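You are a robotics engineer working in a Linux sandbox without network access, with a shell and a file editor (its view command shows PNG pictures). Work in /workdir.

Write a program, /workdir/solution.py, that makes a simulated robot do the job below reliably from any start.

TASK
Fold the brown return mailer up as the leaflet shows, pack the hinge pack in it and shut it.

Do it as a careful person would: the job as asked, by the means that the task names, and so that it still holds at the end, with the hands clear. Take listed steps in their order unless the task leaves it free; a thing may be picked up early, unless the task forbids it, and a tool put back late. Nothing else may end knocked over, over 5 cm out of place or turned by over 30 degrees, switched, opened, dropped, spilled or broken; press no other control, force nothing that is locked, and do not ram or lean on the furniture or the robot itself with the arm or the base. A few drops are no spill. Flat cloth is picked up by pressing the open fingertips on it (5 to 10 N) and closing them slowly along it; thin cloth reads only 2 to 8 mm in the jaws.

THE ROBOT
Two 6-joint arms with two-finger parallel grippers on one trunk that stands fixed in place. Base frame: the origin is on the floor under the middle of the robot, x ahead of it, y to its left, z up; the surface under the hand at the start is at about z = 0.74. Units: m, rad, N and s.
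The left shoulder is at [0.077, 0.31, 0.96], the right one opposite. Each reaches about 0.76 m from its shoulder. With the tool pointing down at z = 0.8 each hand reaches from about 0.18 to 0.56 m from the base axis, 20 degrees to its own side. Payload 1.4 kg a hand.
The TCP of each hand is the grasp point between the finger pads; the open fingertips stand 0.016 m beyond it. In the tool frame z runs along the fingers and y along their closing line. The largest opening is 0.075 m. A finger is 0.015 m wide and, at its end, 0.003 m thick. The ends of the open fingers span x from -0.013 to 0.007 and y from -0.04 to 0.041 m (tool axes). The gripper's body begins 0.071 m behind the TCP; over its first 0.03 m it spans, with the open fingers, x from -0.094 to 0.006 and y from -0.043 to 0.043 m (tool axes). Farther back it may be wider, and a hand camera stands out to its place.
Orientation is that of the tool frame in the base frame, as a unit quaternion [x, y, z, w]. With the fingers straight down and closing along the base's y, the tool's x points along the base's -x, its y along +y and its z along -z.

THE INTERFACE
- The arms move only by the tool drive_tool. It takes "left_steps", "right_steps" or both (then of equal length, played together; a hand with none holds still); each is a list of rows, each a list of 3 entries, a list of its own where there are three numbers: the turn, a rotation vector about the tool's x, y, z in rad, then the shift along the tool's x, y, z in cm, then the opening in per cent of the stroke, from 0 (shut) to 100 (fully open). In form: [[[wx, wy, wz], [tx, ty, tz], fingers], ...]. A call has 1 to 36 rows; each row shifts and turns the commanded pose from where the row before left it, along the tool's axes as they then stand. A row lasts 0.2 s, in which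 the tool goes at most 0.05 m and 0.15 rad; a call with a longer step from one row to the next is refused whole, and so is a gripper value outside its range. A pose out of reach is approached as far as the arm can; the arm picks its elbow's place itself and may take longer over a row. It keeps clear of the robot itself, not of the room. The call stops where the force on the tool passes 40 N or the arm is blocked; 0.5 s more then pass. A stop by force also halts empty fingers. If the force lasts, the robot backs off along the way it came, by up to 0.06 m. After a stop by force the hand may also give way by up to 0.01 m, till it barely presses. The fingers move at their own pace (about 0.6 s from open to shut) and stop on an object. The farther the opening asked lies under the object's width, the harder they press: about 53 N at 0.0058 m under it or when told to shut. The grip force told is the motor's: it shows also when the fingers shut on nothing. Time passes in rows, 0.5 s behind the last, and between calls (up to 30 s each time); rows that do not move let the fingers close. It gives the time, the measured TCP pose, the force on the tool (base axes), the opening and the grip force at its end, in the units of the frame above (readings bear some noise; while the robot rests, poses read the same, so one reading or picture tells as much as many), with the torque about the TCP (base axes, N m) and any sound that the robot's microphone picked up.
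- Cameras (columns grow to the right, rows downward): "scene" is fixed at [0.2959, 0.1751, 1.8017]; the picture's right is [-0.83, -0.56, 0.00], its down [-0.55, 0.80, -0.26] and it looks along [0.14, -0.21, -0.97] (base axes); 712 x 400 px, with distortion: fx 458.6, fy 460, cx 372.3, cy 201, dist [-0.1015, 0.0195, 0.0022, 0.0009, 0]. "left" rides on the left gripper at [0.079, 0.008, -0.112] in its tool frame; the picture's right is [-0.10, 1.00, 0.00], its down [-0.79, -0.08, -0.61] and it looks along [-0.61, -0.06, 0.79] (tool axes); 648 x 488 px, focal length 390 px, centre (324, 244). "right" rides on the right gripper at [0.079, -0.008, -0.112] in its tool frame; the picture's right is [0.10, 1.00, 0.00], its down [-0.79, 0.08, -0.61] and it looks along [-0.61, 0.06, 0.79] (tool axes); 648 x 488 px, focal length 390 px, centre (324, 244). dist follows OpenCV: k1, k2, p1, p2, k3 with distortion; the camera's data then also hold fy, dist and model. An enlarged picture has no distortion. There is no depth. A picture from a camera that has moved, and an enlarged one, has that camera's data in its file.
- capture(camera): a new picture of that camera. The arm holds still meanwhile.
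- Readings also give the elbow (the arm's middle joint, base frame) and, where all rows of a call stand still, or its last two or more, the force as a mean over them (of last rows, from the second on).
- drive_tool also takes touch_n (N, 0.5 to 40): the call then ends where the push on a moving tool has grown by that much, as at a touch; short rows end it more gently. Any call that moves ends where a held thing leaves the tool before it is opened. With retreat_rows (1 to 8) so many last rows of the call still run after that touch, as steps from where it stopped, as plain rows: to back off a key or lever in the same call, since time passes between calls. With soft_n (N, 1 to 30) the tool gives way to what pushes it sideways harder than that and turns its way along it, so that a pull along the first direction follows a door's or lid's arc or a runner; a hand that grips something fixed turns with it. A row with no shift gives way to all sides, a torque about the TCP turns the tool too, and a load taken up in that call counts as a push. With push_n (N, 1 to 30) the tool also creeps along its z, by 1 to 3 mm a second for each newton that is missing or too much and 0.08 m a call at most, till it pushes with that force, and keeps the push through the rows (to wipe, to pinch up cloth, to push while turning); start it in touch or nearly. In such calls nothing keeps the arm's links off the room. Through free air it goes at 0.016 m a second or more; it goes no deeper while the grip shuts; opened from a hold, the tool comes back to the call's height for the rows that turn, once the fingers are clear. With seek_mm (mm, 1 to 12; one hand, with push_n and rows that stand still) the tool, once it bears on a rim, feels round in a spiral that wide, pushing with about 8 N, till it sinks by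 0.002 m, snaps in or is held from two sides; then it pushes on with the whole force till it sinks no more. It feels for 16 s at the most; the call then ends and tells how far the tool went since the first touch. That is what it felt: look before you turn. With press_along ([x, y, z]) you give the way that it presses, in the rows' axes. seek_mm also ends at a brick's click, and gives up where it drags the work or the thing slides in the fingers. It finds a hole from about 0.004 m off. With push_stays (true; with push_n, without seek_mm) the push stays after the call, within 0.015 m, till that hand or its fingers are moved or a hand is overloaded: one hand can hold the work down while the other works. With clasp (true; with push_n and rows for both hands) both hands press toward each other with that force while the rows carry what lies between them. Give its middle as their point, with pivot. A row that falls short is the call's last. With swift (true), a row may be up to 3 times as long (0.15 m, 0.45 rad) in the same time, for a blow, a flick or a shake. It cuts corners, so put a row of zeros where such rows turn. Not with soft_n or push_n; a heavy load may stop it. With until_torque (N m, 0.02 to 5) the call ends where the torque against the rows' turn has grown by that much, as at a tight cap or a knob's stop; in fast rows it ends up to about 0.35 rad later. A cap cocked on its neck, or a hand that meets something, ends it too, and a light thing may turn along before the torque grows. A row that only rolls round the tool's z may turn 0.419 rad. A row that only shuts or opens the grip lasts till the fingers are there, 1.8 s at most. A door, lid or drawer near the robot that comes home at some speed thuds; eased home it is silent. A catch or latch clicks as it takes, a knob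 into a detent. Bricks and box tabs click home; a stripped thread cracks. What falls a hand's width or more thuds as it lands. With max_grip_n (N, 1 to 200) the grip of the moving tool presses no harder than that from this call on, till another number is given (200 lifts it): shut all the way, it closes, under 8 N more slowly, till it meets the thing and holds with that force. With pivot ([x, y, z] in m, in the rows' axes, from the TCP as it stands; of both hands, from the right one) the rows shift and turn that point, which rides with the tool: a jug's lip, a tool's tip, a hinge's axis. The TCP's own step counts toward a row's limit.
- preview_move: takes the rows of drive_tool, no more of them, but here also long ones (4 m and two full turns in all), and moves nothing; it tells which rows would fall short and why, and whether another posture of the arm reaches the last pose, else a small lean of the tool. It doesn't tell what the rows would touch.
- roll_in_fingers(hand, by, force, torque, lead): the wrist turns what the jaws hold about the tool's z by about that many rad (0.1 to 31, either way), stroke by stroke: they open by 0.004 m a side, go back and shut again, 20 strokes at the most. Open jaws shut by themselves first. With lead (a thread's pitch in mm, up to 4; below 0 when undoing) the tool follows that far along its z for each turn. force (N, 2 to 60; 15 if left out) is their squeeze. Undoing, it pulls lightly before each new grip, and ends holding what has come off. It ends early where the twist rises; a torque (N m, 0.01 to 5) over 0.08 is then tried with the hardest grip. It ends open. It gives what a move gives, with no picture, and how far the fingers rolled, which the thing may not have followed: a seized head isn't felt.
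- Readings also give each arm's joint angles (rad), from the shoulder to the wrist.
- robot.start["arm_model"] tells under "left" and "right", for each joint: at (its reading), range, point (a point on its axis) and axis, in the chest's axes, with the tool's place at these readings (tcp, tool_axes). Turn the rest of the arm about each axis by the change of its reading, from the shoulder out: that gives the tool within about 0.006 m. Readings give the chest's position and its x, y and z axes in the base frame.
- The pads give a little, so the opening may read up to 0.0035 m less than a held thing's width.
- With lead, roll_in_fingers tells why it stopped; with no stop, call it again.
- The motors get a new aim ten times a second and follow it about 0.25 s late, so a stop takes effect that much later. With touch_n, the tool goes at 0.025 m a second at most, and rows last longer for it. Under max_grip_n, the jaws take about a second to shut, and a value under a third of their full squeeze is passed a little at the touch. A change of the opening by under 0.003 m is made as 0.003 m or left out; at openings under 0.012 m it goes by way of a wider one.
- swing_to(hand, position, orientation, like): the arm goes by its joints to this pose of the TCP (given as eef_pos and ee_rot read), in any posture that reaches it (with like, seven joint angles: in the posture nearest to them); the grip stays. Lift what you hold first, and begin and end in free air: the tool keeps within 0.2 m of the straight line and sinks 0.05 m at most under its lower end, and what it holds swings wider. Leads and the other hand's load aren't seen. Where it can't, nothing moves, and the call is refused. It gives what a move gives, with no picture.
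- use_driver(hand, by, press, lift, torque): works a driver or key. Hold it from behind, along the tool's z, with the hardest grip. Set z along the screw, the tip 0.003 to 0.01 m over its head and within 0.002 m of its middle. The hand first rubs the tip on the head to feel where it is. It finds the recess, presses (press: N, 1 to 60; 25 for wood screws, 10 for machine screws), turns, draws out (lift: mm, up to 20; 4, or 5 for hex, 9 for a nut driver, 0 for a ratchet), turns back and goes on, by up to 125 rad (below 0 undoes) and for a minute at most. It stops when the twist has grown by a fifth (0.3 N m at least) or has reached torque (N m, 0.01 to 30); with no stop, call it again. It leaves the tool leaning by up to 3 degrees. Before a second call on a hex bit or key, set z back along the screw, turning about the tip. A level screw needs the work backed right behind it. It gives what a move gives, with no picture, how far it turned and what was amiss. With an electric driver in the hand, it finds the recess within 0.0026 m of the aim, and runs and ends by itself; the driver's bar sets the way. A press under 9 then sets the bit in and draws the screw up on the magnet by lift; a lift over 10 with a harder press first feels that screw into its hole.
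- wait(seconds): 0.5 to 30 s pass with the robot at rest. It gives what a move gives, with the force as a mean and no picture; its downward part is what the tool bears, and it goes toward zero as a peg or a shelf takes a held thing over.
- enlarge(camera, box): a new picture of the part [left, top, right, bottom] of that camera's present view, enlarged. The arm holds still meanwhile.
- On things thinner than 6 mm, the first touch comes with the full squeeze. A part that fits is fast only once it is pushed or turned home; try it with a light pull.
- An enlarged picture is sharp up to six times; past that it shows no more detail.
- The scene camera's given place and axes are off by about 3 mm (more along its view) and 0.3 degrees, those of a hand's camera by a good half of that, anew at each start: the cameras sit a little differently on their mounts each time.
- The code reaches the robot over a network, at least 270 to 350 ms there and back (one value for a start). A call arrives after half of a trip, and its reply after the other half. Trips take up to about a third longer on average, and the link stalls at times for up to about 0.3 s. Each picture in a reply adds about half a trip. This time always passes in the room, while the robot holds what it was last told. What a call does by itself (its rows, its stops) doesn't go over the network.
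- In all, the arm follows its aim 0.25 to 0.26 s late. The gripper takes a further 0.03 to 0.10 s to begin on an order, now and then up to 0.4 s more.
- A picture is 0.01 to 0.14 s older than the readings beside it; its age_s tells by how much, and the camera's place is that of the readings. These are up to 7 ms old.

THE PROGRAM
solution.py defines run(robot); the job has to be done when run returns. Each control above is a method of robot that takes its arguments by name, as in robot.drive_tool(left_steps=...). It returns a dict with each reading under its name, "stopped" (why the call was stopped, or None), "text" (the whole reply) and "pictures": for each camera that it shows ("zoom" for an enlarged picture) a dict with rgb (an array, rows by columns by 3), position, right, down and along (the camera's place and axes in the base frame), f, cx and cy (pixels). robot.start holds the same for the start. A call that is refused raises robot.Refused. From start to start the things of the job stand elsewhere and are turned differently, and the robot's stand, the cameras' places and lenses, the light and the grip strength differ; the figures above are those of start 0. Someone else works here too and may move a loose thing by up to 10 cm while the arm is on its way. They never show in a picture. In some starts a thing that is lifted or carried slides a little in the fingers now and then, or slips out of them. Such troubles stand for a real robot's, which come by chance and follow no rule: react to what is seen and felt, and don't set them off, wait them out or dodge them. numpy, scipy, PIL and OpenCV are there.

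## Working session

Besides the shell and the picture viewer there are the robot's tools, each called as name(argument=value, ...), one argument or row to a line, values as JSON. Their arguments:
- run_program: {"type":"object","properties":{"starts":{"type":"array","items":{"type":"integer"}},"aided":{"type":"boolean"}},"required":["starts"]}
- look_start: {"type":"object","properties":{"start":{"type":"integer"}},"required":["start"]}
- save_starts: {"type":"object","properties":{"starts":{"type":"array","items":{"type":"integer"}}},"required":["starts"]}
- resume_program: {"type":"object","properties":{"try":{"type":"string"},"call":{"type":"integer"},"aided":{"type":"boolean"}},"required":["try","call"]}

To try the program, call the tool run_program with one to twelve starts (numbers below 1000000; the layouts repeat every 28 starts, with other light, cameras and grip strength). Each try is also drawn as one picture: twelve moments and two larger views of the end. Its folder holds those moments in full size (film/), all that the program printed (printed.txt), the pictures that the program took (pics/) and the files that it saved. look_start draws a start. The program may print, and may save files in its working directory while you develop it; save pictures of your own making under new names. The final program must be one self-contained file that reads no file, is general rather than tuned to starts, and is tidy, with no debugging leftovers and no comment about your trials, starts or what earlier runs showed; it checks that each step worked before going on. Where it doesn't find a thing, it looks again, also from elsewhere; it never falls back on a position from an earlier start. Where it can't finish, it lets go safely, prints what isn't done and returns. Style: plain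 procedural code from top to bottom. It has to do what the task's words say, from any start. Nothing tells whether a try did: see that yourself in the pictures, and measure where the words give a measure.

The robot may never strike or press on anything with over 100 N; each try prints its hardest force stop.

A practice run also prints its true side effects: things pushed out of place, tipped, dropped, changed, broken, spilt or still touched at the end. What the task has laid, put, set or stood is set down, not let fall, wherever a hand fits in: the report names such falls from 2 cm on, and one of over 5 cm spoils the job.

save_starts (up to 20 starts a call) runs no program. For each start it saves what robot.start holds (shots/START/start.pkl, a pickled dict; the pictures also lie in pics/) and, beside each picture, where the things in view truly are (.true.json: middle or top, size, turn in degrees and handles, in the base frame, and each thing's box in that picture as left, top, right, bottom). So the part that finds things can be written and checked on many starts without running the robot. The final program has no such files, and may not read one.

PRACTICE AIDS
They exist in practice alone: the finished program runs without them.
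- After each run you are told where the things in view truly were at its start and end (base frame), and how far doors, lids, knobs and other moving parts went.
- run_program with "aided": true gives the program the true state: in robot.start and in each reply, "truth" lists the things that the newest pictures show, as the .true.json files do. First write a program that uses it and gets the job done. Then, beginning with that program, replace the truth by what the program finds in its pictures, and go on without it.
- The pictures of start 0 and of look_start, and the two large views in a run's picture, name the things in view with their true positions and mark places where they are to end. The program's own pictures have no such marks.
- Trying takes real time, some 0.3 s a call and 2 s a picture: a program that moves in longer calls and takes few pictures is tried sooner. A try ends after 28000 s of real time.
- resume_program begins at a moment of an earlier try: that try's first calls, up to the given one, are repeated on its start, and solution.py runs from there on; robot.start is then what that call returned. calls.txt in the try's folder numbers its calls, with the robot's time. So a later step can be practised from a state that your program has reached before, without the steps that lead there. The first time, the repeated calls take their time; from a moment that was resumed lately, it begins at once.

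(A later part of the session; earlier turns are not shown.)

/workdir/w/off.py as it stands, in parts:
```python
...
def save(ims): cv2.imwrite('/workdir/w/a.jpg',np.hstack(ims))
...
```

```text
truly, at the start (base frame, m): brown return mailer middle [0.389, -0.239, 0.741], turned 33.0 degrees; hinge pack middle [0.556, -0.007, 0.753], turned -88.0 degrees; brown return mailer inside top [0.387, -0.236, 0.743], turned 33.0 degrees; brown return mailer left front ear middle [0.338, -0.367, 0.741], turned to -0.0 degrees (shut 90.0, open 0.0); brown return mailer left outer wall middle [0.289, -0.305, 0.741], turned to -0.0 degrees (shut 90.0, open 0.0); brown return mailer front wall middle [0.433, -0.306, 0.741], turned to 0.0 degrees (shut 90.0, open 0.0); brown return mailer left wall top middle [0.264, -0.321, 0.741], turned to 0.0 degrees (shut 90.0, open 0.0); brown return mailer left inner wall middle [0.239, -0.337, 0.741], turned to 0.0 degrees (shut 90.0, open 0.0); brown return mailer left back ear middle [0.251, -0.235, 0.741], turned to 0.0 degrees (shut 90.0, open 0.0); brown return mailer back wall middle [0.345, -0.171, 0.741], turned to -0.0 degrees (shut 90.0, open 0.0); brown return mailer right front ear middle [0.528, -0.243, 0.741], turned to -0.0 degrees (shut 90.0, open 0.0); brown return mailer right outer wall middle [0.49, -0.173, 0.741], turned to -0.0 degrees (shut 90.0, open 0.0); brown return mailer left lid wing middle [0.217, -0.16, 0.741], turned to 0.0 degrees (shut 90.0, open 0.0); brown return mailer right wall top middle [0.515, -0.157, 0.741], turned to 0.0 degrees (shut 90.0, open 0.0); brown return mailer lid middle [0.302, -0.105, 0.741], turned to -0.0 degrees (shut 90.0, open 0.0); brown return mailer right back ear middle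 [0.441, -0.111, 0.741], turned to 0.0 degrees (shut 90.0, open 0.0)
truly, at the end (base frame, m): brown return mailer middle [0.421, 0.012, 0.741], turned -148.0 degrees; hinge pack middle [0.432, -0.011, 0.756], turned -148.0 degrees; brown return mailer inside top [0.423, 0.009, 0.743], turned -148.0 degrees; brown return mailer right wall top middle [0.344, -0.035, 0.795], turned to 79.3 degrees (shut 90.0, open 0.0); brown return mailer front wall middle [0.392, 0.059, 0.768], turned to 89.2 degrees (shut 90.0, open 0.0); brown return mailer tuck flap middle [0.394, 0.056, 0.767], turned to 88.2 degrees (shut 90.0, open 0.0); brown return mailer right outer wall middle [0.341, -0.037, 0.768], turned to 89.6 degrees (shut 90.0, open 0.0); brown return mailer right inner wall middle [0.347, -0.033, 0.77], turned to 99.8 degrees (shut 90.0, open 0.0); brown return mailer right lid wing middle [0.351, -0.031, 0.773], turned to 88.8 degrees (shut 90.0, open 0.0); brown return mailer left wall top middle [0.497, 0.06, 0.795], turned to 77.2 degrees (shut 90.0, open 0.0); brown return mailer back wall middle [0.449, -0.033, 0.768], turned to 91.2 degrees (shut 90.0, open 0.0); brown return mailer left lid wing middle [0.491, 0.055, 0.773], turned to 88.8 degrees (shut 90.0, open 0.0); brown return mailer left inner wall middle [0.494, 0.058, 0.77], turned to 101.8 degrees (shut 90.0, open 0.0); brown return mailer lid middle [0.421, 0.012, 0.792], turned to 91.3 degrees (shut 90.0, open 0.0); brown return mailer left outer wall middle [0.5, 0.061, 0.768], turned to 89.6 degrees (shut 90.0, open 0.0)
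truly, parts that move: brown return mailer left front ear turns from 90 (shut) to 0 (open) degrees: -0 at the start, -1.4 to 167.8 on the way, 89.5 at the end; brown return mailer left outer wall turns from 90 (shut) to 0 (open) degrees: -0 at the start, -0.3 to 90.7 on the way, 89.6 at the end; brown return mailer front wall turns from 90 (shut) to 0 (open) degrees: 0 at the start, -0.1 to 114.9 on the way, 89.2 at the end; brown return mailer left wall top turns from 90 (shut) to 0 (open) degrees: 0 at the start, 0 to 80.4 on the way, 77.2 at the end; brown return mailer left inner wall turns from 90 (shut) to 0 (open) degrees: 0 at the start, 0 to 107.1 on the way, 101.8 at the end; brown return mailer left back ear turns from 90 (shut) to 0 (open) degrees: 0 at the start, -14.1 to 145.7 on the way, 89.5 at the end; brown return mailer back wall turns from 90 (shut) to 0 (open) degrees: -0 at the start, -0 to 142.8 on the way, 91.2 at the end; brown return mailer right front ear turns from 90 (shut) to 0 (open) degrees: -0 at the start, -0 to 171 on the way, 89.5 at the end
The mailer is folded, packed and shut.

start 1020: the program ran to its end; ended at 1320 s after 623 calls; force stops 0; side effects: none; picture: runs/097_start1020/film.png
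truly, at the start (base frame, m): brown return mailer middle [0.476, -0.219, 0.741], turned -23.0 degrees; hinge pack middle [0.686, 0.05, 0.753], turned -89.0 degrees; brown return mailer inside top [0.478, -0.215, 0.743], turned -23.0 degrees; brown return mailer left front ear middle [0.341, -0.247, 0.741], turned to -0.0 degrees (shut 90.0, open 0.0); brown return mailer left wall top middle [0.339, -0.159, 0.741], turned to 0.0 degrees (shut 90.0, open 0.0); brown return mailer left outer wall middle [0.366, -0.171, 0.741], turned to -0.0 degrees (shut 90.0, open 0.0); brown return mailer left inner wall middle [0.312, -0.148, 0.741], turned to 0.0 degrees (shut 90.0, open 0.0); brown return mailer front wall middle [0.444, -0.293, 0.741], turned to 0.0 degrees (shut 90.0, open 0.0); brown return mailer left back ear middle [0.404, -0.101, 0.741], turned to 0.0 degrees (shut 90.0, open 0.0); brown return mailer back wall middle [0.508, -0.145, 0.741], turned to -0.0 degrees (shut 90.0, open 0.0); brown return mailer right front ear middle [0.549, -0.337, 0.741], turned to -0.0 degrees (shut 90.0, open 0.0); brown return mailer left lid wing middle [0.447, -0.032, 0.741], turned to 0.0 degrees (shut 90.0, open 0.0); brown return mailer right outer wall middle [0.586, -0.267, 0.741], turned to -0.0 degrees (shut 90.0, open 0.0); brown return mailer lid middle [0.54, -0.073, 0.741], turned to -0.0 degrees (shut 90.0, open 0.0); brown return mailer right wall top middle [0.614, -0.279, 0.741], turned to 0.0 degrees (shut 90.0, open 0.0); brown return mailer right back ear middle [0.612, -0.192, 0.741], turned to 0.0 degrees (shut 90.0, open 0.0)
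truly, at the end (base frame, m): brown return mailer middle [0.436, -0.01, 0.741], turned -149.0 degrees; hinge pack middle [0.439, -0.038, 0.756], turned 31.0 degrees; brown return mailer inside top [0.438, -0.014, 0.743], turned -149.0 degrees; brown return mailer right wall top middle [0.358, -0.057, 0.795], turned to 80.6 degrees (shut 90.0, open 0.0); brown return mailer right outer wall middle [0.356, -0.058, 0.768], turned to 89.5 degrees (shut 90.0, open 0.0); brown return mailer right inner wall middle [0.362, -0.055, 0.77], turned to 98.5 degrees (shut 90.0, open 0.0); brown return mailer right lid wing middle [0.365, -0.053, 0.773], turned to 88.8 degrees (shut 90.0, open 0.0); brown return mailer back wall middle [0.463, -0.056, 0.768], turned to 91.4 degrees (shut 90.0, open 0.0); brown return mailer front wall middle [0.408, 0.036, 0.768], turned to 89.1 degrees (shut 90.0, open 0.0); brown return mailer tuck flap middle [0.41, 0.034, 0.767], turned to 88.4 degrees (shut 90.0, open 0.0); brown return mailer lid middle [0.436, -0.011, 0.792], turned to 91.1 degrees (shut 90.0, open 0.0); brown return mailer left wall top middle [0.513, 0.036, 0.795], turned to 80.5 degrees (shut 90.0, open 0.0)
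truly, parts that move: brown return mailer left front ear turns from 90 (shut) to 0 (open) degrees: -0 at the start, -0 to 162.9 on the way, 89.5 at the end; brown return mailer left wall top turns from 90 (shut) to 0 (open) degrees: 0 at the start, 0 to 91.1 on the way, 80.5 at the end; brown return mailer left outer wall turns from 90 (shut) to 0 (open) degrees: -0 at the start, -0.1 to 90.6 on the way, 89.5 at the end; brown return mailer left inner wall turns from 90 (shut) to 0 (open) degrees: 0 at the start, 0 to 109.3 on the way, 98.6 at the end; brown return mailer front wall turns from 90 (shut) to 0 (open) degrees: 0 at the start, 0 to 114.8 on the way, 89.1 at the end; brown return mailer left back ear turns from 90 (shut) to 0 (open) degrees: 0 at the start, -17 to 147.9 on the way, 89.5 at the end; brown return mailer back wall turns from 90 (shut) to 0 (open) degrees: -0 at the start, -0 to 143.8 on the way, 91.4 at the end; brown return mailer right front ear turns from 90 (shut) to 0 (open) degrees: -0 at the start, -0 to 167.2 on the way, 89.5 at the end
The mailer is folded, packed and shut.

start 1021: the program ran to its end; ended at 1150 s after 577 calls; force stops 0; side effects: none; picture: runs/097_start1021/film.png
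truly, at the start (base frame, m): brown return mailer middle [0.423, -0.094, 0.741], turned 122.0 degrees; hinge pack middle [0.632, 0.091, 0.753], turned -88.0 degrees; brown return mailer inside top [0.42, -0.096, 0.743], turned 122.0 degrees; brown return mailer lid middle [0.287, -0.178, 0.741], turned to -0.0 degrees (shut 90.0, open 0.0); brown return mailer left lid wing middle [0.34, -0.265, 0.741], turned to 0.0 degrees (shut 90.0, open 0.0); brown return mailer back wall middle [0.354, -0.137, 0.741], turned to -0.0 degrees (shut 90.0, open 0.0); brown return mailer left back ear middle [0.415, -0.232, 0.741], turned to 0.0 degrees (shut 90.0, open 0.0); brown return mailer tuck flap middle [0.223, -0.218, 0.741], turned to -0.0 degrees (shut 90.0, open 0.0); brown return mailer left outer wall middle [0.486, -0.196, 0.741], turned to -0.0 degrees (shut 90.0, open 0.0); brown return mailer right lid wing middle [0.233, -0.093, 0.741], turned to 0.0 degrees (shut 90.0, open 0.0); brown return mailer left wall top middle [0.502, -0.222, 0.741], turned to 0.0 degrees (shut 90.0, open 0.0); brown return mailer right back ear middle [0.296, -0.04, 0.741], turned to 0.0 degrees (shut 90.0, open 0.0); brown return mailer left inner wall middle [0.517, -0.247, 0.741], turned to 0.0 degrees (shut 90.0, open 0.0); brown return mailer right outer wall middle [0.36, 0.008, 0.741], turned to -0.0 degrees (shut 90.0, open 0.0); brown return mailer front wall middle [0.491, -0.052, 0.741], turned to 0.0 degrees (shut 90.0, open 0.0); brown return mailer left front ear middle [0.55, -0.149, 0.741], turned to -0.0 degrees (shut 90.0, open 0.0)
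truly, at the end (base frame, m): brown return mailer middle [0.426, 0.005, 0.741], turned -149.0 degrees; hinge pack middle [0.44, -0.016, 0.756], turned -149.0 degrees; brown return mailer inside top [0.428, 0.002, 0.743], turned -149.0 degrees; brown return mailer right wall top middle [0.348, -0.041, 0.795], turned to 79.0 degrees (shut 90.0, open 0.0); brown return mailer right outer wall middle [0.346, -0.042, 0.768], turned to 89.6 degrees (shut 90.0, open 0.0); brown return mailer right inner wall middle [0.352, -0.039, 0.77], turned to 100.1 degrees (shut 90.0, open 0.0); brown return mailer right lid wing middle [0.355, -0.037, 0.773], turned to 88.8 degrees (shut 90.0, open 0.0); brown return mailer front wall middle [0.398, 0.052, 0.768], turned to 89.2 degrees (shut 90.0, open 0.0); brown return mailer tuck flap middle [0.4, 0.049, 0.767], turned to 88.2 degrees (shut 90.0, open 0.0); brown return mailer back wall middle [0.453, -0.041, 0.768], turned to 91.3 degrees (shut 90.0, open 0.0); brown return mailer left wall top middle [0.504, 0.051, 0.795], turned to 81.0 degrees (shut 90.0, open 0.0); brown return mailer left lid wing middle [0.497, 0.047, 0.773], turned to 88.8 degrees (shut 90.0, open 0.0); brown return mailer lid middle [0.426, 0.005, 0.792], turned to 91.3 degrees (shut 90.0, open 0.0); brown return mailer left inner wall middle [0.501, 0.049, 0.77], turned to 98.1 degrees (shut 90.0, open 0.0); brown return mailer left outer wall middle [0.507, 0.053, 0.768], turned to 89.5 degrees (shut 90.0, open 0.0)
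truly, parts that move: brown return mailer lid turns from 90 (shut) to 0 (open) degrees: -0 at the start, -1.5 to 91.3 on the way, 91.3 at the end; brown return mailer left lid wing turns from 90 (shut) to 0 (open) degrees: 0 at the start, 0 to 142.9 on the way, 88.8 at the end; brown return mailer back wall turns from 90 (shut) to 0 (open) degrees: -0 at the start, -0 to 144 on the way, 91.3 at the end; brown return mailer left back ear turns from 90 (shut) to 0 (open) degrees: 0 at the start, -17.5 to 145.3 on the way, 89.5 at the end; brown return mailer tuck flap turns from 90 (shut) to 0 (open) degrees: -0 at the start, -4.2 to 117.2 on the way, 88.2 at the end; brown return mailer left outer wall turns from 90 (shut) to 0 (open) degrees: -0 at the start, -0 to 90.7 on the way, 89.5 at the end; brown return mailer right lid wing turns from 90 (shut) to 0 (open) degrees: 0 at the start, -0.1 to 141.8 on the way, 88.8 at the end; brown return mailer left wall top turns from 90 (shut) to 0 (open) degrees: 0 at the start, 0 to 93.7 on the way, 81 at the end
The mailer is folded, packed and shut.

start 1022: the program ran to its end; ended at 1189 s after 599 calls; force stops 0; side effects: none; picture: runs/097_start1022/film.png
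truly, at the start (base frame, m): brown return mailer middle [0.454, -0.196, 0.741], turned 112.0 degrees; hinge pack middle [0.576, 0.103, 0.753], turned -93.0 degrees; brown return mailer inside top [0.45, -0.198, 0.743], turned 112.0 degrees; brown return mailer lid middle [0.305, -0.255, 0.741], turned to -0.0 degrees (shut 90.0, open 0.0); brown return mailer back wall middle [0.379, -0.226, 0.741], turned to -0.0 degrees (shut 90.0, open 0.0); brown return mailer right lid wing middle [0.267, -0.162, 0.741], turned to 0.0 degrees (shut 90.0, open 0.0); brown return mailer tuck flap middle [0.236, -0.283, 0.741], turned to -0.0 degrees (shut 90.0, open 0.0); brown return mailer left lid wing middle [0.342, -0.35, 0.741], turned to 0.0 degrees (shut 90.0, open 0.0); brown return mailer right back ear middle [0.338, -0.12, 0.741], turned to 0.0 degrees (shut 90.0, open 0.0); brown return mailer left back ear middle [0.422, -0.331, 0.741], turned to 0.0 degrees (shut 90.0, open 0.0); brown return mailer right outer wall middle [0.409, -0.085, 0.741], turned to -0.0 degrees (shut 90.0, open 0.0); brown return mailer left outer wall middle [0.498, -0.308, 0.741], turned to -0.0 degrees (shut 90.0, open 0.0); brown return mailer right wall top middle [0.398, -0.057, 0.741], turned to 0.0 degrees (shut 90.0, open 0.0); brown return mailer left wall top middle [0.509, -0.336, 0.741], turned to 0.0 degrees (shut 90.0, open 0.0); brown return mailer right inner wall middle [0.387, -0.03, 0.741], turned to 0.0 degrees (shut 90.0, open 0.0); brown return mailer front wall middle [0.528, -0.167, 0.741], turned to 0.0 degrees (shut 90.0, open 0.0)
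truly, at the end (base frame, m): brown return mailer middle [0.434, 0.002, 0.741], turned -151.0 degrees; hinge pack middle [0.443, -0.023, 0.756], turned -151.0 degrees; brown return mailer inside top [0.436, -0.002, 0.743], turned -151.0 degrees; brown return mailer right wall top middle [0.356, -0.043, 0.795], turned to 80.7 degrees (shut 90.0, open 0.0); brown return mailer right outer wall middle [0.353, -0.044, 0.768], turned to 89.5 degrees (shut 90.0, open 0.0); brown return mailer right inner wall middle [0.359, -0.041, 0.77], turned to 98.4 degrees (shut 90.0, open 0.0); brown return mailer right lid wing middle [0.363, -0.039, 0.773], turned to 88.8 degrees (shut 90.0, open 0.0); brown return mailer front wall middle [0.408, 0.049, 0.768], turned to 89.2 degrees (shut 90.0, open 0.0); brown return mailer tuck flap middle [0.409, 0.047, 0.768], turned to 88.6 degrees (shut 90.0, open 0.0); brown return mailer back wall middle [0.461, -0.045, 0.768], turned to 91.2 degrees (shut 90.0, open 0.0); brown return mailer left wall top middle [0.513, 0.046, 0.795], turned to 80.3 degrees (shut 90.0, open 0.0); brown return mailer lid middle [0.435, 0.001, 0.793], turned to 90.9 degrees (shut 90.0, open 0.0); brown return mailer left lid wing middle [0.506, 0.042, 0.773], turned to 88.8 degrees (shut 90.0, open 0.0); brown return mailer left inner wall middle [0.51, 0.044, 0.77], turned to 98.8 degrees (shut 90.0, open 0.0); brown return mailer left outer wall middle [0.516, 0.048, 0.768], turned to 89.6 degrees (shut 90.0, open 0.0)
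truly, parts that move: brown return mailer lid turns from 90 (shut) to 0 (open) degrees: -0 at the start, -1.2 to 90.9 on the way, 90.9 at the end; brown return mailer back wall turns from 90 (shut) to 0 (open) degrees: -0 at the start, -0 to 144.1 on the way, 91.2 at the end; brown return mailer right lid wing turns from 90 (shut) to 0 (open) degrees: 0 at the start, -0.4 to 142.5 on the way, 88.8 at the end; brown return mailer tuck flap turns from 90 (shut) to 0 (open) degrees: -0 at the start, -3.4 to 116.5 on the way, 88.6 at the end; brown return mailer left lid wing turns from 90 (shut) to 0 (open) degrees: 0 at the start, 0 to 143 on the way, 88.8 at the end; brown return mailer right back ear turns from 90 (shut) to 0 (open) degrees: 0 at the start, -17.6 to 155.1 on the way, 89.5 at the end; brown return mailer left back ear turns from 90 (shut) to 0 (open) degrees: 0 at the start, -17.6 to 144.6 on the way, 89.5 at the end; brown return mailer right outer wall turns from 90 (shut) to 0 (open) degrees: -0 at the start, -0 to 90.6 on the way, 89.5 at the end
The mailer is folded, packed and shut.

start 1023: the program ran to its end; ended at 1211 s after 590 calls; force stops 0; side effects: none; picture: runs/097_start1023/film.png
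truly, at the start (base frame, m): brown return mailer middle [0.377, -0.048, 0.741], turned -76.0 degrees; hinge pack middle [0.546, 0.208, 0.753], turned -90.0 degrees; brown return mailer inside top [0.381, -0.047, 0.743], turned -76.0 degrees; brown return mailer right front ear middle [0.327, -0.177, 0.741], turned to -0.0 degrees (shut 90.0, open 0.0); brown return mailer front wall middle [0.299, -0.067, 0.741], turned to 0.0 degrees (shut 90.0, open 0.0); brown return mailer right outer wall middle [0.406, -0.164, 0.741], turned to -0.0 degrees (shut 90.0, open 0.0); brown return mailer right wall top middle [0.413, -0.193, 0.741], turned to 0.0 degrees (shut 90.0, open 0.0); brown return mailer right inner wall middle [0.42, -0.222, 0.741], turned to 0.0 degrees (shut 90.0, open 0.0); brown return mailer right back ear middle [0.481, -0.139, 0.741], turned to 0.0 degrees (shut 90.0, open 0.0); brown return mailer back wall middle [0.456, -0.029, 0.741], turned to -0.0 degrees (shut 90.0, open 0.0); brown return mailer left front ear middle [0.274, 0.044, 0.741], turned to -0.0 degrees (shut 90.0, open 0.0); brown return mailer left outer wall middle [0.349, 0.069, 0.741], turned to -0.0 degrees (shut 90.0, open 0.0); brown return mailer left wall top middle [0.342, 0.098, 0.741], turned to 0.0 degrees (shut 90.0, open 0.0); brown return mailer right lid wing middle [0.557, -0.108, 0.741], turned to 0.0 degrees (shut 90.0, open 0.0); brown return mailer left back ear middle [0.428, 0.081, 0.741], turned to 0.0 degrees (shut 90.0, open 0.0); brown return mailer lid middle [0.532, -0.01, 0.741], turned to -0.0 degrees (shut 90.0, open 0.0)
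truly, at the end (base frame, m): brown return mailer middle [0.439, -0.002, 0.741], turned -150.0 degrees; hinge pack middle [0.451, -0.025, 0.756], turned -150.0 degrees; brown return mailer inside top [0.441, -0.006, 0.743], turned -150.0 degrees; brown return mailer right wall top middle [0.361, -0.048, 0.795], turned to 77.9 degrees (shut 90.0, open 0.0); brown return mailer right outer wall middle [0.359, -0.049, 0.768], turned to 89.6 degrees (shut 90.0, open 0.0); brown return mailer right inner wall middle [0.365, -0.046, 0.77], turned to 101.2 degrees (shut 90.0, open 0.0); brown return mailer right lid wing middle [0.368, -0.044, 0.773], turned to 88.8 degrees (shut 90.0, open 0.0); brown return mailer front wall middle [0.412, 0.045, 0.768], turned to 89.2 degrees (shut 90.0, open 0.0); brown return mailer tuck flap middle [0.413, 0.042, 0.767], turned to 88.2 degrees (shut 90.0, open 0.0); brown return mailer back wall middle [0.466, -0.048, 0.768], turned to 91.2 degrees (shut 90.0, open 0.0); seat cover middle [0.612, -0.669, 0.798], its own corners [[0.482, -0.786, 0.799], [0.73, -0.791, 0.799], [0.737, -0.559, 0.799], [0.489, -0.554, 0.799]], 100% lying open; stool seat board middle [0.61, -0.67, 0.789], turned 0.0 degrees; brown return mailer left wall top middle [0.517, 0.043, 0.795], turned to 82.6 degrees (shut 90.0, open 0.0); brown return mailer lid middle [0.439, -0.003, 0.792], turned to 91.3 degrees (shut 90.0, open 0.0); brown return mailer left lid wing middle [0.511, 0.039, 0.773], turned to 88.8 degrees (shut 90.0, open 0.0); brown return mailer left inner wall middle [0.514, 0.041, 0.769], turned to 96.6 degrees (shut 90.0, open 0.0)
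truly, parts that move: brown return mailer right front ear turns from 90 (shut) to 0 (open) degrees: -0 at the start, -0.5 to 167.6 on the way, 89.5 at the end; brown return mailer front wall turns from 90 (shut) to 0 (open) degrees: 0 at the start, -0.1 to 114 on the way, 89.2 at the end; brown return mailer right outer wall turns from 90 (shut) to 0 (open) degrees: -0 at the start, -0 to 90.6 on the way, 89.6 at the end; brown return mailer right wall top turns from 90 (shut) to 0 (open) degrees: 0 at the start, 0 to 99.4 on the way, 77.9 at the end; brown return mailer right inner wall turns from 90 (shut) to 0 (open) degrees: 0 at the start, 0 to 105.8 on the way, 101.2 at the end; brown return mailer right back ear turns from 90 (shut) to 0 (open) degrees: 0 at the start, -18.1 to 154.4 on the way, 89.5 at the end; brown return mailer back wall turns from 90 (shut) to 0 (open) degrees: -0 at the start, -0 to 144.3 on the way, 91.2 at the end; brown return mailer left front ear turns from 90 (shut) to 0 (open) degrees: -0 at the start, -0 to 166.9 on the way, 89.5 at the end
The mailer is folded, packed and shut.
```

```bash
cd /workdir; cp w/final.py w/good_097.py; ls runs/097_start1018/pics | head -40 | tr '\n' ' '; python3 - <<'E'
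from PIL import Image
import glob,json
P=sorted(glob.glob('runs/097_start1018/pics/*zoom*.png'))
print(len(P), json.load(open(P[0]+'.json')) if False else '')
ims=[Image.open(p).convert('RGB') for p in [sorted(glob.glob('runs/097_start1018/pics/*scene*.png'))[0],P[0],P[1]]]
h=480
ims=[i.resize((int(i.width*h/i.height),h)) for i in ims]
m=Image.new('RGB',(sum(i.width for i in ims),h)); x=0
for i in ims: m.paste(i,(x,0)); x+=i.width
m.save('w/m.jpg')
E
```

```text
000_left.json 000_left.png 000_right.json 000_right.png 000_scene.json 000_scene.png 005_zoom.json 005_zoom.png 006_zoom.json 006_zoom.png 007_zoom.json 007_zoom.png 010_left.json 010_left.png 013_left.json 013_left.png 015_left.json 015_left.png 018_left.json 018_left.png 020_left.json 020_left.png 023_left.json 023_left.png 028_right.json 028_right.png 030_right.json 030_right.png 033_right.json 033_right.png 037_right.json 037_right.png 040_right.json 040_right.png 043_right.json 043_right.png 047_zoom.json 047_zoom.png 048_zoom.json 048_zoom.png 132 
```

View /workdir/w/m.jpg

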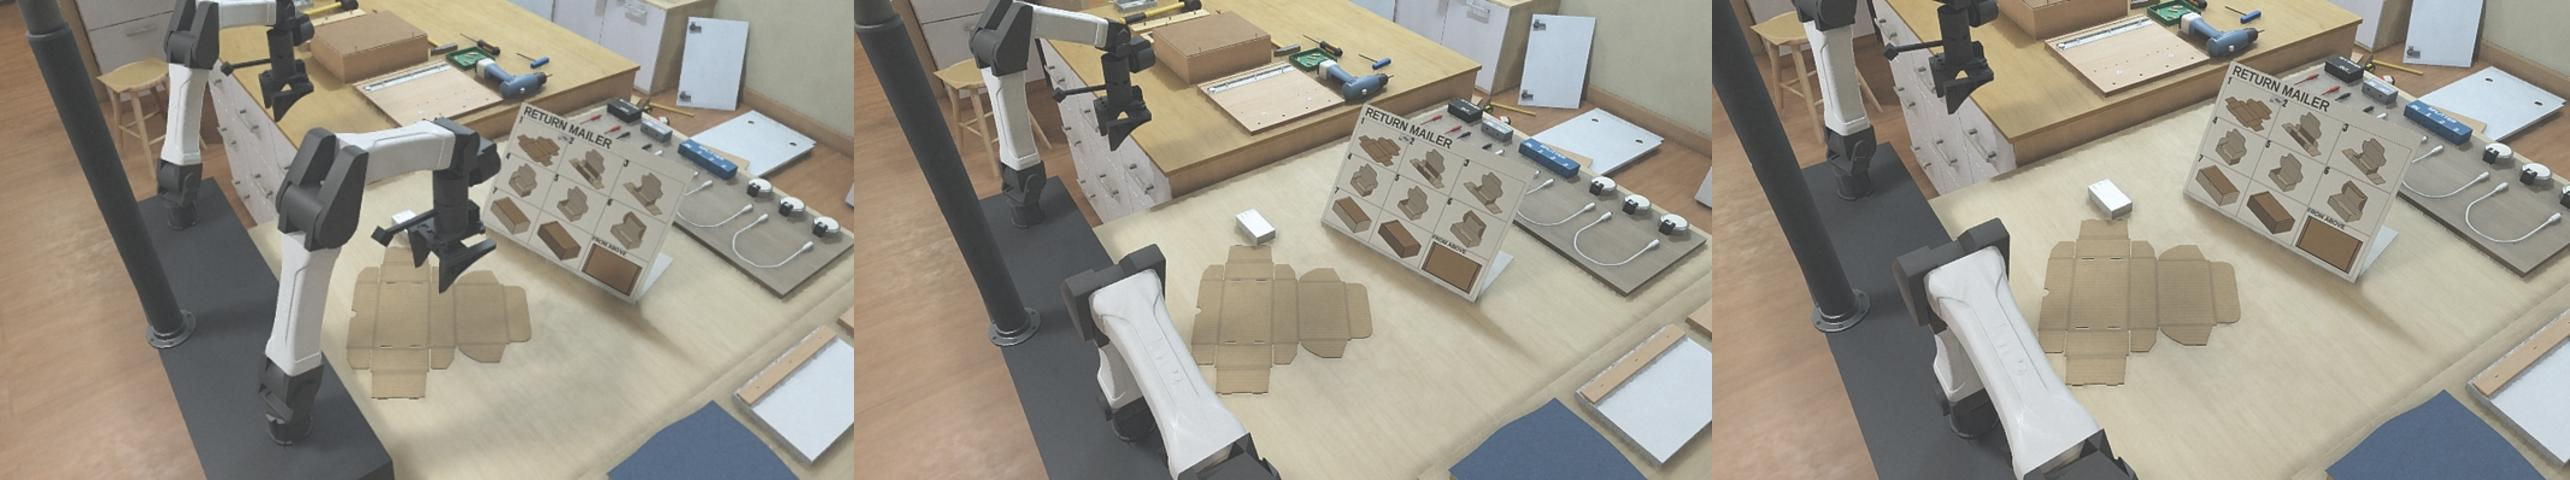

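```bash
cd /workdir; cmp solution.py w/good_097.py && echo same; wc -l w/src/*.py; ls runs | tail -12; cat runs/097_start1018/printed.txt; cat w/off.py
```

```text
same
  372 w/src/a_base.py
  286 w/src/b_see.py
  157 w/src/c_find.py
  262 w/src/d_push.py
  387 w/src/e_fold.py
  170 w/src/f_lid.py
   75 w/src/g_run.py
 1709 total
096_start1005
096_start1009
097_start1014
097_start1015
097_start1016
097_start1017
097_start1018
097_start1019
097_start1020
097_start1021
097_start1022
097_start1023
Trying to lay the blank ready: no room is found for the hinge pack.
Trying to lay the blank ready: no room is found for the hinge pack.
Trying to lay the blank ready: no room is found for the hinge pack.
Trying to lay the blank ready: no room is found for the hinge pack.
Not done: lay the blank ready; raise the front and the back wall; fold the left ears and side wall; fold the right ears and side wall; pack the hinge pack; fold the right wing; fold the left wing; fold the flap; shut the lid
import os,sys; sys.path.insert(0,'/workdir/w'); os.chdir('/tmp')
from spy import *; import json,glob
from PIL import Image
def state(run,step):
    bot=pickle.loads(pickle.load(open(f'/workdir/runs/{run}/state.pkl','rb'))[step][1]); bot.box.shape=MAILER; bot.pack.shape=PACK; return bot
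def pic(bot,run,name):
    f=f'/workdir/runs/{run}/pics/{name}'; c=json.load(open(f+'.json')); c['rgb']=np.array(Image.open(f+'.png').convert('RGB')); h=name.split('_')[1]
    if h in SIDE:
        s=SIDE[h]; ref=json.load(open(f'/workdir/start0/pics/000_{h}.json')); A=lambda c:np.stack([c['right'],c['down'],c['along']],1)
        q0={'left':[-0.001,1.0,0.008,0.002],'right':[0,1,.002,.001]}[h]; p0={'left':[0.2722,0.4488,0.9879],'right':[0.2916,-0.1626,0.9923]}[h]; R0=Rotation.from_quat(q0).as_matrix()
        R=A(c)@(R0.T@A(ref)).T; p=np.array(c['position'])-R@R0.T@(np.array(ref['position'])-p0)
        bot.reply={h+'_eef_pos':p,h+'_ee_rot':Rotation.from_matrix(R).as_quat()}
    return F.view_of(bot,h if h in SIDE else 'scene',c)
def views(bot,run,*calls): return [pic(bot,run,os.path.basename(f)[:-4]) for c in calls for f in sorted(glob.glob(f'/workdir/runs/{run}/pics/{c:03d}_*.png'))]
def lmap(bot,v,r,i=0):
    pr=lens(v,bot.offset,bot.mount); m=silhouette(v,pr,r.thing)[0]; L=F.likeness(v,m,r.thing.shape)
    im=np.repeat(np.uint8(np.clip(np.nan_to_num(L)*140+45,0,255))[...,None],3,2); im[np.isnan(L)]=(120,0,0)
    cv2.drawContours(im,cv2.findContours(m,cv2.RETR_LIST,cv2.CHAIN_APPROX_NONE)[0],-1,(0,255,0))
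    for p in r.edges[i].pixels: cv2.circle(im,tuple(int(x) for x in p),1,(0,0,255),-1)
    return cv2.resize(im,None,fx=420/im.shape[0],fy=420/im.shape[0],interpolation=cv2.INTER_AREA)
def save(ims): cv2.imwrite('/workdir/w/a.jpg',np.hstack(ims))
def views(bot,run,*calls):
    import re
    L=[int(m.group(1)) for l in open(f'/workdir/runs/{run}/log.txt') for m in [re.match(r'\[(\d+)\].* (enlarge|capture) ',l)] if m]
    P=sorted(os.path.basename(f)[:-4] for f in glob.glob(f'/workdir/runs/{run}/pics/*.png'))[-len(L):]
    return [pic(bot,run,P[L.index(c)]) for c in calls]
```

```bash
cd /workdir; cat w/src/b_see.py
```

```text
# ---------------------------------------------------------------- the things' shapes

def mailer_panels():
    """For each panel: its parent, a point and the direction of its crease, and its outline in the flat blank."""
    panels = {"base": (None, None, None, [(-93, -54), (93, -54), (93, 54), (-93, 54)]),
              "front": ("base", (0, -54), (-1, 0), [(-90.5, -54), (-90.5, -107), (90.5, -107), (90.5, -54)]),
              "back": ("base", (0, 54), (1, 0), [(-90.5, 54), (90.5, 54), (90.5, 107), (-90.5, 107)]),
              "lid": ("back", (0, 107.1), (1, 0), [(-83, 107), (83, 107), (83, 212), (-83, 212)]),
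              "flap": ("lid", (0, 211.5), (1, 0), [(-78, 212), (78, 212), (78, 239), (72, 254), (56, 260.6),
                                                   (-56, 260.6), (-72, 254), (-78, 239)])}
    ear = [(90.5, 57), (138, 57), (140.5, 60), (140.5, 88), (116, 103), (90.5, 105)]
    wing = [(83, 110.5), (96, 114), (108, 124), (119, 139), (127, 153.5), (127, 191), (83, 206)]
    for hand, side in SIDE.items():
        for name, parent, x, outline in (
                ("front ear", "front", 90, [(x, -y) for x, y in ear]), ("back ear", "back", 90, ear), ("wing", "lid", 82, wing),
                ("outer", "base", 93.3, [(93.3, -55.8), (146.3, -55.8), (146.3, 55.8), (93.3, 55.8)]),
                ("top", hand + " outer", 146.3, [(146.3, -51.5), (153.3, -51.3), (153.3, 51.3), (146.3, 51.5)]),
                ("inner", hand + " top", 153.3, [(153.3, -51.3), (205.2, -48.6), (205.2, 48.6), (153.3, 51.3)])):
            panels[hand + " " + name] = parent, (-side * x, 0), (0, side), [(-side * x, y) for x, y in outline]
    return panels


MAILER = SimpleNamespace(panels=mailer_panels(), thickness=CARD)
PACK = SimpleNamespace(panels={"pack": (None, None, None, [(-50, -26), (50, -26), (50, 26), (-50, 26)])}, thickness=0.026)


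def placed(shape, x, y, yaw):
    return SimpleNamespace(shape=shape, origin=vec(x, y, TABLE), axes=turn(UP, yaw), angles={})


def yaw_of(thing):
    return azimuth(thing.axes[:, 0])


def spot(thing, x, y, z=0.0):
    """The place of a point given in mm in a thing's frame."""
    return thing.origin + thing.axes @ vec(x, y, z) / 1000


def corners(thing):
    """The corners of each panel, on both of its faces."""
    frames, found = {}, {}
    for name, (parent, point, axis, outline) in thing.shape.panels.items():
        R, p = frames.get(parent, (thing.axes, thing.origin))
        if name in thing.angles:
            hinge, Q = vec(*point, CARD * 500) / 1000, turn(vec(*axis, 0), thing.angles[name])
            R, p = R @ Q, p + R @ (hinge - Q @ hinge)
        frames[name] = R, p
        found[name] = p + vec(*[(x / 1000, y / 1000, z) for z in (0, thing.shape.thickness) for x, y in outline]) @ R.T
    return found


def raised_card(box):
    """Points all over those parts of the mailer that stand up from the table."""
    faces = [points[:len(points) // 2] for points in corners(box).values()] if box else []
    points = vec(*[a + (b - a) * t for face in faces for a, b in product(face, face) for t in (0.1, 0.3, 0.5)]).reshape(-1, 3)
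    return points[points[:, 2] > TABLE + 0.02]


def nudged(thing, change, loose=()):
    """A copy of a thing, shifted (m), turned (rad) and with its loose creases bent (degrees) by a list of numbers."""
    angles = {**thing.angles, **{name: thing.angles.get(name, 0) + more for name, more in zip(loose, change[6:])}}
    return SimpleNamespace(shape=thing.shape, origin=thing.origin + change[:3], axes=rot(change[3:6]) @ thing.axes, angles=angles)


# ---------------------------------------------------------------- seeing

def view_of(bot, camera, picture):
    """A picture's redness and yellowness, which tell card, wood and grey apart in any light, and where it was taken from."""
    logs = np.log(cv2.GaussianBlur(picture["rgb"].astype(np.float32), (0, 0), 1.0) + 4)
    view = SimpleNamespace(camera=camera, red=logs[..., 0] - logs[..., 1], yellow=logs[..., 0] - logs[..., 2],
                           light=logs[..., 1], burnt=logs[..., 0] > np.log(255),
                           f=picture["f"], centre=vec(picture["cx"], picture["cy"]), place=vec(*picture["position"]),
                           axes=np.stack([picture["right"], picture["down"], picture["along"]], 1))
    if camera in SIDE:
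        p, R = read_pose(bot, camera)
        view.joints, view.place, view.axes = joints(bot, camera), R.T @ (view.place - p), R.T @ view.axes
    return view


def stance(view, offset, mount):
    """A view's calibrated place and axes."""
    p, R = true_pose(view.camera, view.joints, offset[view.camera]) if view.camera in SIDE else (np.zeros(3), np.eye(3))
    return p + R @ (view.place + mount[view.camera][:3]), R @ rot(mount[view.camera][3:]) @ view.axes


def lens(view, offset, mount):
    """A view's calibrated projection: from places to pixels and depths."""
    place, axes = stance(view, offset, mount)

    def project(points):
        seen = (points - place) @ axes
        return view.centre + view.f * seen[..., :2] / np.maximum(seen[..., 2:], 0.01), seen[..., 2]
    return project


def scene_view(bot, centre, radius):
    """An enlarged picture of what lies within a radius of a place."""
    pixel, depth = lens(bot.scene, bot.offset, bot.mount)(centre)
    low, high = (np.clip(pixel + sign * radius * bot.scene.f / depth, 0, bot.scene.red.shape[::-1]) for sign in (-1, 1))
    return view_of(bot, "scene", bot.robot.enlarge(camera="scene", box=[int(n) for n in (*low, *high)])["pictures"]["zoom"])


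def hand_view(bot, hand):
    return view_of(bot, hand, bot.robot.capture(camera=hand)["pictures"][hand])


def sampled(image, pixels):
    return map_coordinates(image, [pixels[..., 1] - 0.5, pixels[..., 0] - 0.5], order=1, cval=np.nan)


def main_tint(red, yellow):
    """Redness and yellowness of what most of some pixels show."""
    near = np.abs(yellow - np.nanpercentile(yellow, 55)) < 0.06
    return np.median(red[near]), np.median(yellow[near])


def silhouette(view, project, thing):
    """The pixels that a thing covers, and each panel's outline as numbers of its corners."""
    mask, outlines, first = np.zeros(view.red.shape, np.uint8), [], 0
    for points in corners(thing).values():
        pixels, depth = project(points)
        if depth.min() > 0.02:
            hull = cv2.convexHull(pixels.astype(np.float32), returnPoints=False)[:, 0]
            cv2.fillConvexPoly(mask, np.int32((pixels[hull] - 0.5) * 16), 1, shift=4)
            outlines.append(first + hull)
        first += len(points)
    return mask, outlines


def likeness(view, mask, shape):
    """For each pixel 1 where it has the shape's colour or the gloom of the box's inside, 0 on the table, else no number."""
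    away = cv2.distanceTransform(1 - mask, cv2.DIST_L2, 3)
    around = (away > 6) & (away < 70)
    if min(around.sum(), mask.sum()) < 100:
        return np.full(mask.shape, np.nan)
    red, yellow = main_tint(view.red[around], view.yellow[around])
    if shape is PACK:
        return np.clip((yellow - view.yellow) / 0.2, 0, 1)
    if view.burnt[around].mean() > 0.3:
        red, yellow = main_tint(view.red[mask > 0], view.yellow[mask > 0]) - vec(0.06, 0.1)
    foreign = ((view.yellow < yellow - 0.12) & ~view.burnt) | ((cv2.blur(view.red, (5, 5)) > red + 0.125) & (away > 8))
    gloom = np.maximum(0, np.percentile(view.light[around], 80) - view.light - 0.7)
    like = np.clip((view.red - red) / 0.056 + 2 * gloom, -0.3, 1.5)
    return np.where(cv2.dilate(np.uint8(foreign), np.ones((5, 5))), np.nan, like)


def find_edges(bot, view, thing, reach):
    """Looks for the thing's silhouette within some metres of where it should be; shadows and the floor may veil it."""
    project, eye = lens(view, bot.offset, bot.mount), stance(view, bot.offset, bot.mount)[0]
    mask, outlines = silhouette(view, project, thing)
    points = np.concatenate(list(corners(thing).values()))
    pixels = project(points)[0]
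    samples = [(a, b, t) for hull in outlines for a, b in zip(hull, np.roll(hull, -1))
               for count in [int(min(np.linalg.norm(points[b] - points[a]) / 0.005, np.linalg.norm(pixels[b] - pixels[a]) / 4))]
               for t in (np.arange(count) + 0.5) / max(count, 1)]
    a, b, t = (np.array(column) for column in zip(*samples or [(0, 1, 0.5)]))
    rays = points[a] + (points[b] - points[a]) * t[:, None] - eye
    at, deep = project(eye + rays)
    over_table = inland(bot, planar(eye + rays * (TABLE - eye[2]) / np.minimum(rays[:, 2:], -0.001))) > 0.005
    normal = (pixels[b] - pixels[a])[:, ::-1] * vec(1, -1)
    normal /= np.linalg.norm(normal, axis=1, keepdims=True)
    across = lambda image, steps: sampled(image, at[:, None] + steps[:, None] * normal[:, None])
    free = across(mask.astype(np.float32), vec(1.5, 3, 6)).sum(1) < 0.3
    span = max(3, int(reach * view.f / max(np.median(deep), 0.1)))
    steps = np.arange(-span - 4, span + 4.1, 0.5)
    profile = across(likeness(view, mask, thing.shape), steps)
    drop = sum(profile[:, 8 - k:len(steps) - 8 - k] - profile[:, 8 + k:len(steps) - 8 + k] for k in (2, 4, 6, 8)) / 4
    best = (np.nan_to_num(drop) - 0.15 * np.abs(steps[8:-8]) / span).argmax(1)
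    hit = free & (np.nan_to_num(drop[np.arange(len(best)), best]) > 0.4)
    in_sight = free & np.isfinite(drop[:, 2 * span]) & (hit | over_table)
    veiled = in_sight & ~hit & (profile[:, 2 * span + 8:].min(1) > 0.5)
    return SimpleNamespace(a=a[hit], b=b[hit], t=t[hit, None], normal=normal[hit],
                           pixels=(at + steps[8:-8][best, None] * normal)[hit],
                           expected=in_sight.sum() - 0.6 * veiled.sum())


def misfit(project, points, edges):
    """How many pixels a thing's outline lies off the edges that were found."""
    pixels = project(points[edges.a] + (points[edges.b] - points[edges.a]) * edges.t)[0]
    return ((pixels - edges.pixels) * edges.normal).sum(1)


def solve(residuals, x, spread, scale):
    """Robust least squares over numbers that are expected near zero; gives them and their uncertainty."""
    for _ in range(5):
        r = residuals(x)
        J = np.stack([residuals(x + step) - r for step in np.diag(spread) * 0.01], 1) * 100
        weight = 0.15 / (1 + (r / scale) ** 2)
        covariance = np.linalg.inv(J.T * weight @ J + np.eye(len(x)))
        x = x - spread * (covariance @ (J.T @ (weight * r) + x / spread))
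    return x, spread * np.sqrt(np.diag(covariance))


def fit(bot, views, thing, spread, loose=(), reach=0.02):
    """Fits a thing's pose and its loose creases to its silhouette in some views."""
    lenses = [lens(view, bot.offset, bot.mount) for view in views]
    change = np.zeros(len(spread))

    def residuals(change):
        points = np.concatenate(list(corners(nudged(thing, change, loose)).values()))
        return np.concatenate([misfit(project, points, found) for project, found in zip(lenses, edges)])

    for near in np.geomspace(reach, 0.003, 5):
        edges = [find_edges(bot, view, nudged(thing, change, loose), near) for view in views]
        change, doubt = solve(residuals, change, spread, near * 350)
    agreeing = (np.abs(residuals(change)) < 4).sum()
    return SimpleNamespace(thing=nudged(thing, change, loose), doubt=doubt, edges=edges, agreeing=agreeing,
                           share=agreeing / max(sum(found.expected for found in edges), 1))


def roughly(bot, views, thing, loose, far):
    """Shifts, turns and bends a thing, from near or far, till it covers the most of what has its colour."""
    lenses = [lens(view, bot.offset, bot.mount) for view in views]
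    masks = lambda trial: [silhouette(view, project, trial)[0] for view, project in zip(views, lenses)]
    scores = [np.nan_to_num(np.clip(likeness(view, mask, thing.shape), 0, 1) - 0.5) for view, mask in zip(views, masks(thing))]
    covered = lambda trial: sum(score[mask > 0].sum() / score.size for score, mask in zip(scores, masks(trial)))
    if far:
        grid = product(np.linspace(-0.1, 0.1, 9), repeat=3)
        thing = max((nudged(thing, vec(x, y, 0, 0, 0, 10 * yaw)) for x, y, yaw in grid), key=covered)
    steps = [step for step in np.diag(np.r_[0.004, 0.004, 0, 0, 0, 0.03, [4] * len(loose)]) if step.any()]
    for size in (4, 2, 1):
        for _ in range(25):
            best = max((nudged(thing, sign * size * step, loose) for step in steps for sign in (-1, 1)), key=covered)
            if covered(best) < covered(thing) + size * 5e-5:
                break
            thing = best
    return thing


LYING = vec(0.03, 0.03, 1e-5, 1e-5, 1e-5, 0.2)
FLOATING = vec(0.03, 0.03, 0.02, 0.08, 0.08, 0.1)
CELL = 0.004
MAP_X, MAP_Y = np.arange(0.1, 0.86, CELL), np.arange(-0.66, 0.56, CELL)


def top_view(bot, view, height):
    """Maps of how much redder and yellower than the table a view shows a level plane."""
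    places = np.stack(np.broadcast_arrays(MAP_X[:, None], MAP_Y, TABLE + height), -1)
    pixels, depth = lens(view, bot.offset, bot.mount)(places)
    red, yellow = (np.where(depth > 0.02, sampled(image, pixels), np.nan) for image in (view.red, view.yellow))
    middle = (np.abs(places[..., 0] - 0.52) < 0.2) & (np.abs(places[..., 1] + 0.12) < 0.35)
    tint = main_tint(red[middle], yellow[middle])
    return red - tint[0], yellow - tint[1]


def search(score, shape, band, yaws):
    """The pose at which a flat shape covers the most of a map's score, and a band round it the least."""
    half = int(max(np.abs(outline).max() for *_, outline in shape.panels.values()) / 1000 / CELL * 1.15) + band
    padded, best = np.pad(np.float32(score), half), (-np.inf, None)
    for yaw in yaws:
        inside = np.zeros((2 * half + 1,) * 2, np.uint8)
        for points in corners(placed(shape, 0, 0, yaw)).values():
            cv2.fillConvexPoly(inside, cv2.convexHull(np.int32(np.round(points[:, 1::-1] / CELL) + half)), 1)
        around = cv2.dilate(inside, np.ones((2 * band + 1,) * 2)) - inside
        template = np.float32(inside / inside.sum() - around / around.sum())
        _, value, _, (j, i) = cv2.minMaxLoc(cv2.matchTemplate(padded, template, cv2.TM_CCORR))
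        if value > best[0]:
            best = value, placed(shape, MAP_X[i], MAP_Y[j], yaw)
    return best


def is_wood(red, yellow):
    return (red > -0.055) & (red < 0.028) & (yellow > -0.13) & (yellow < 0.09)


def is_card(red, yellow):
    return (red >= 0.028) & (red < 0.09) & (yellow > 0.04)


def spot_blank(bot, view):
    red, yellow = top_view(bot, view, CARD)
    value, blank = search((1.0 * (red >= 0.028) - is_wood(red, yellow)) * (MAP_Y < bot.rim[2]), MAILER, 5, range(0, 360, 4))
    found = fit(bot, [view], blank, LYING if view.camera == "scene" else FLOATING)
    return blank if value > 0.6 and found.share > 0.65 and found.agreeing > 50 else None


def spot_pack(bot, view):
    """The pack is a patch of white with a blue stripe, with the table all round it."""
    yellow = top_view(bot, view, PACK.thickness * 0.8)[1]
    blue = cv2.boxFilter(np.float32(yellow < -0.42), -1, (21, 21))
    score = np.where(yellow < -0.12, np.where(blue > 0.02, 1.0, 0.3), np.isnan(yellow) * 0.3)
    value, pack = search(score, PACK, 5, range(0, 180, 6))
    return pack if value > 0.55 else None
```

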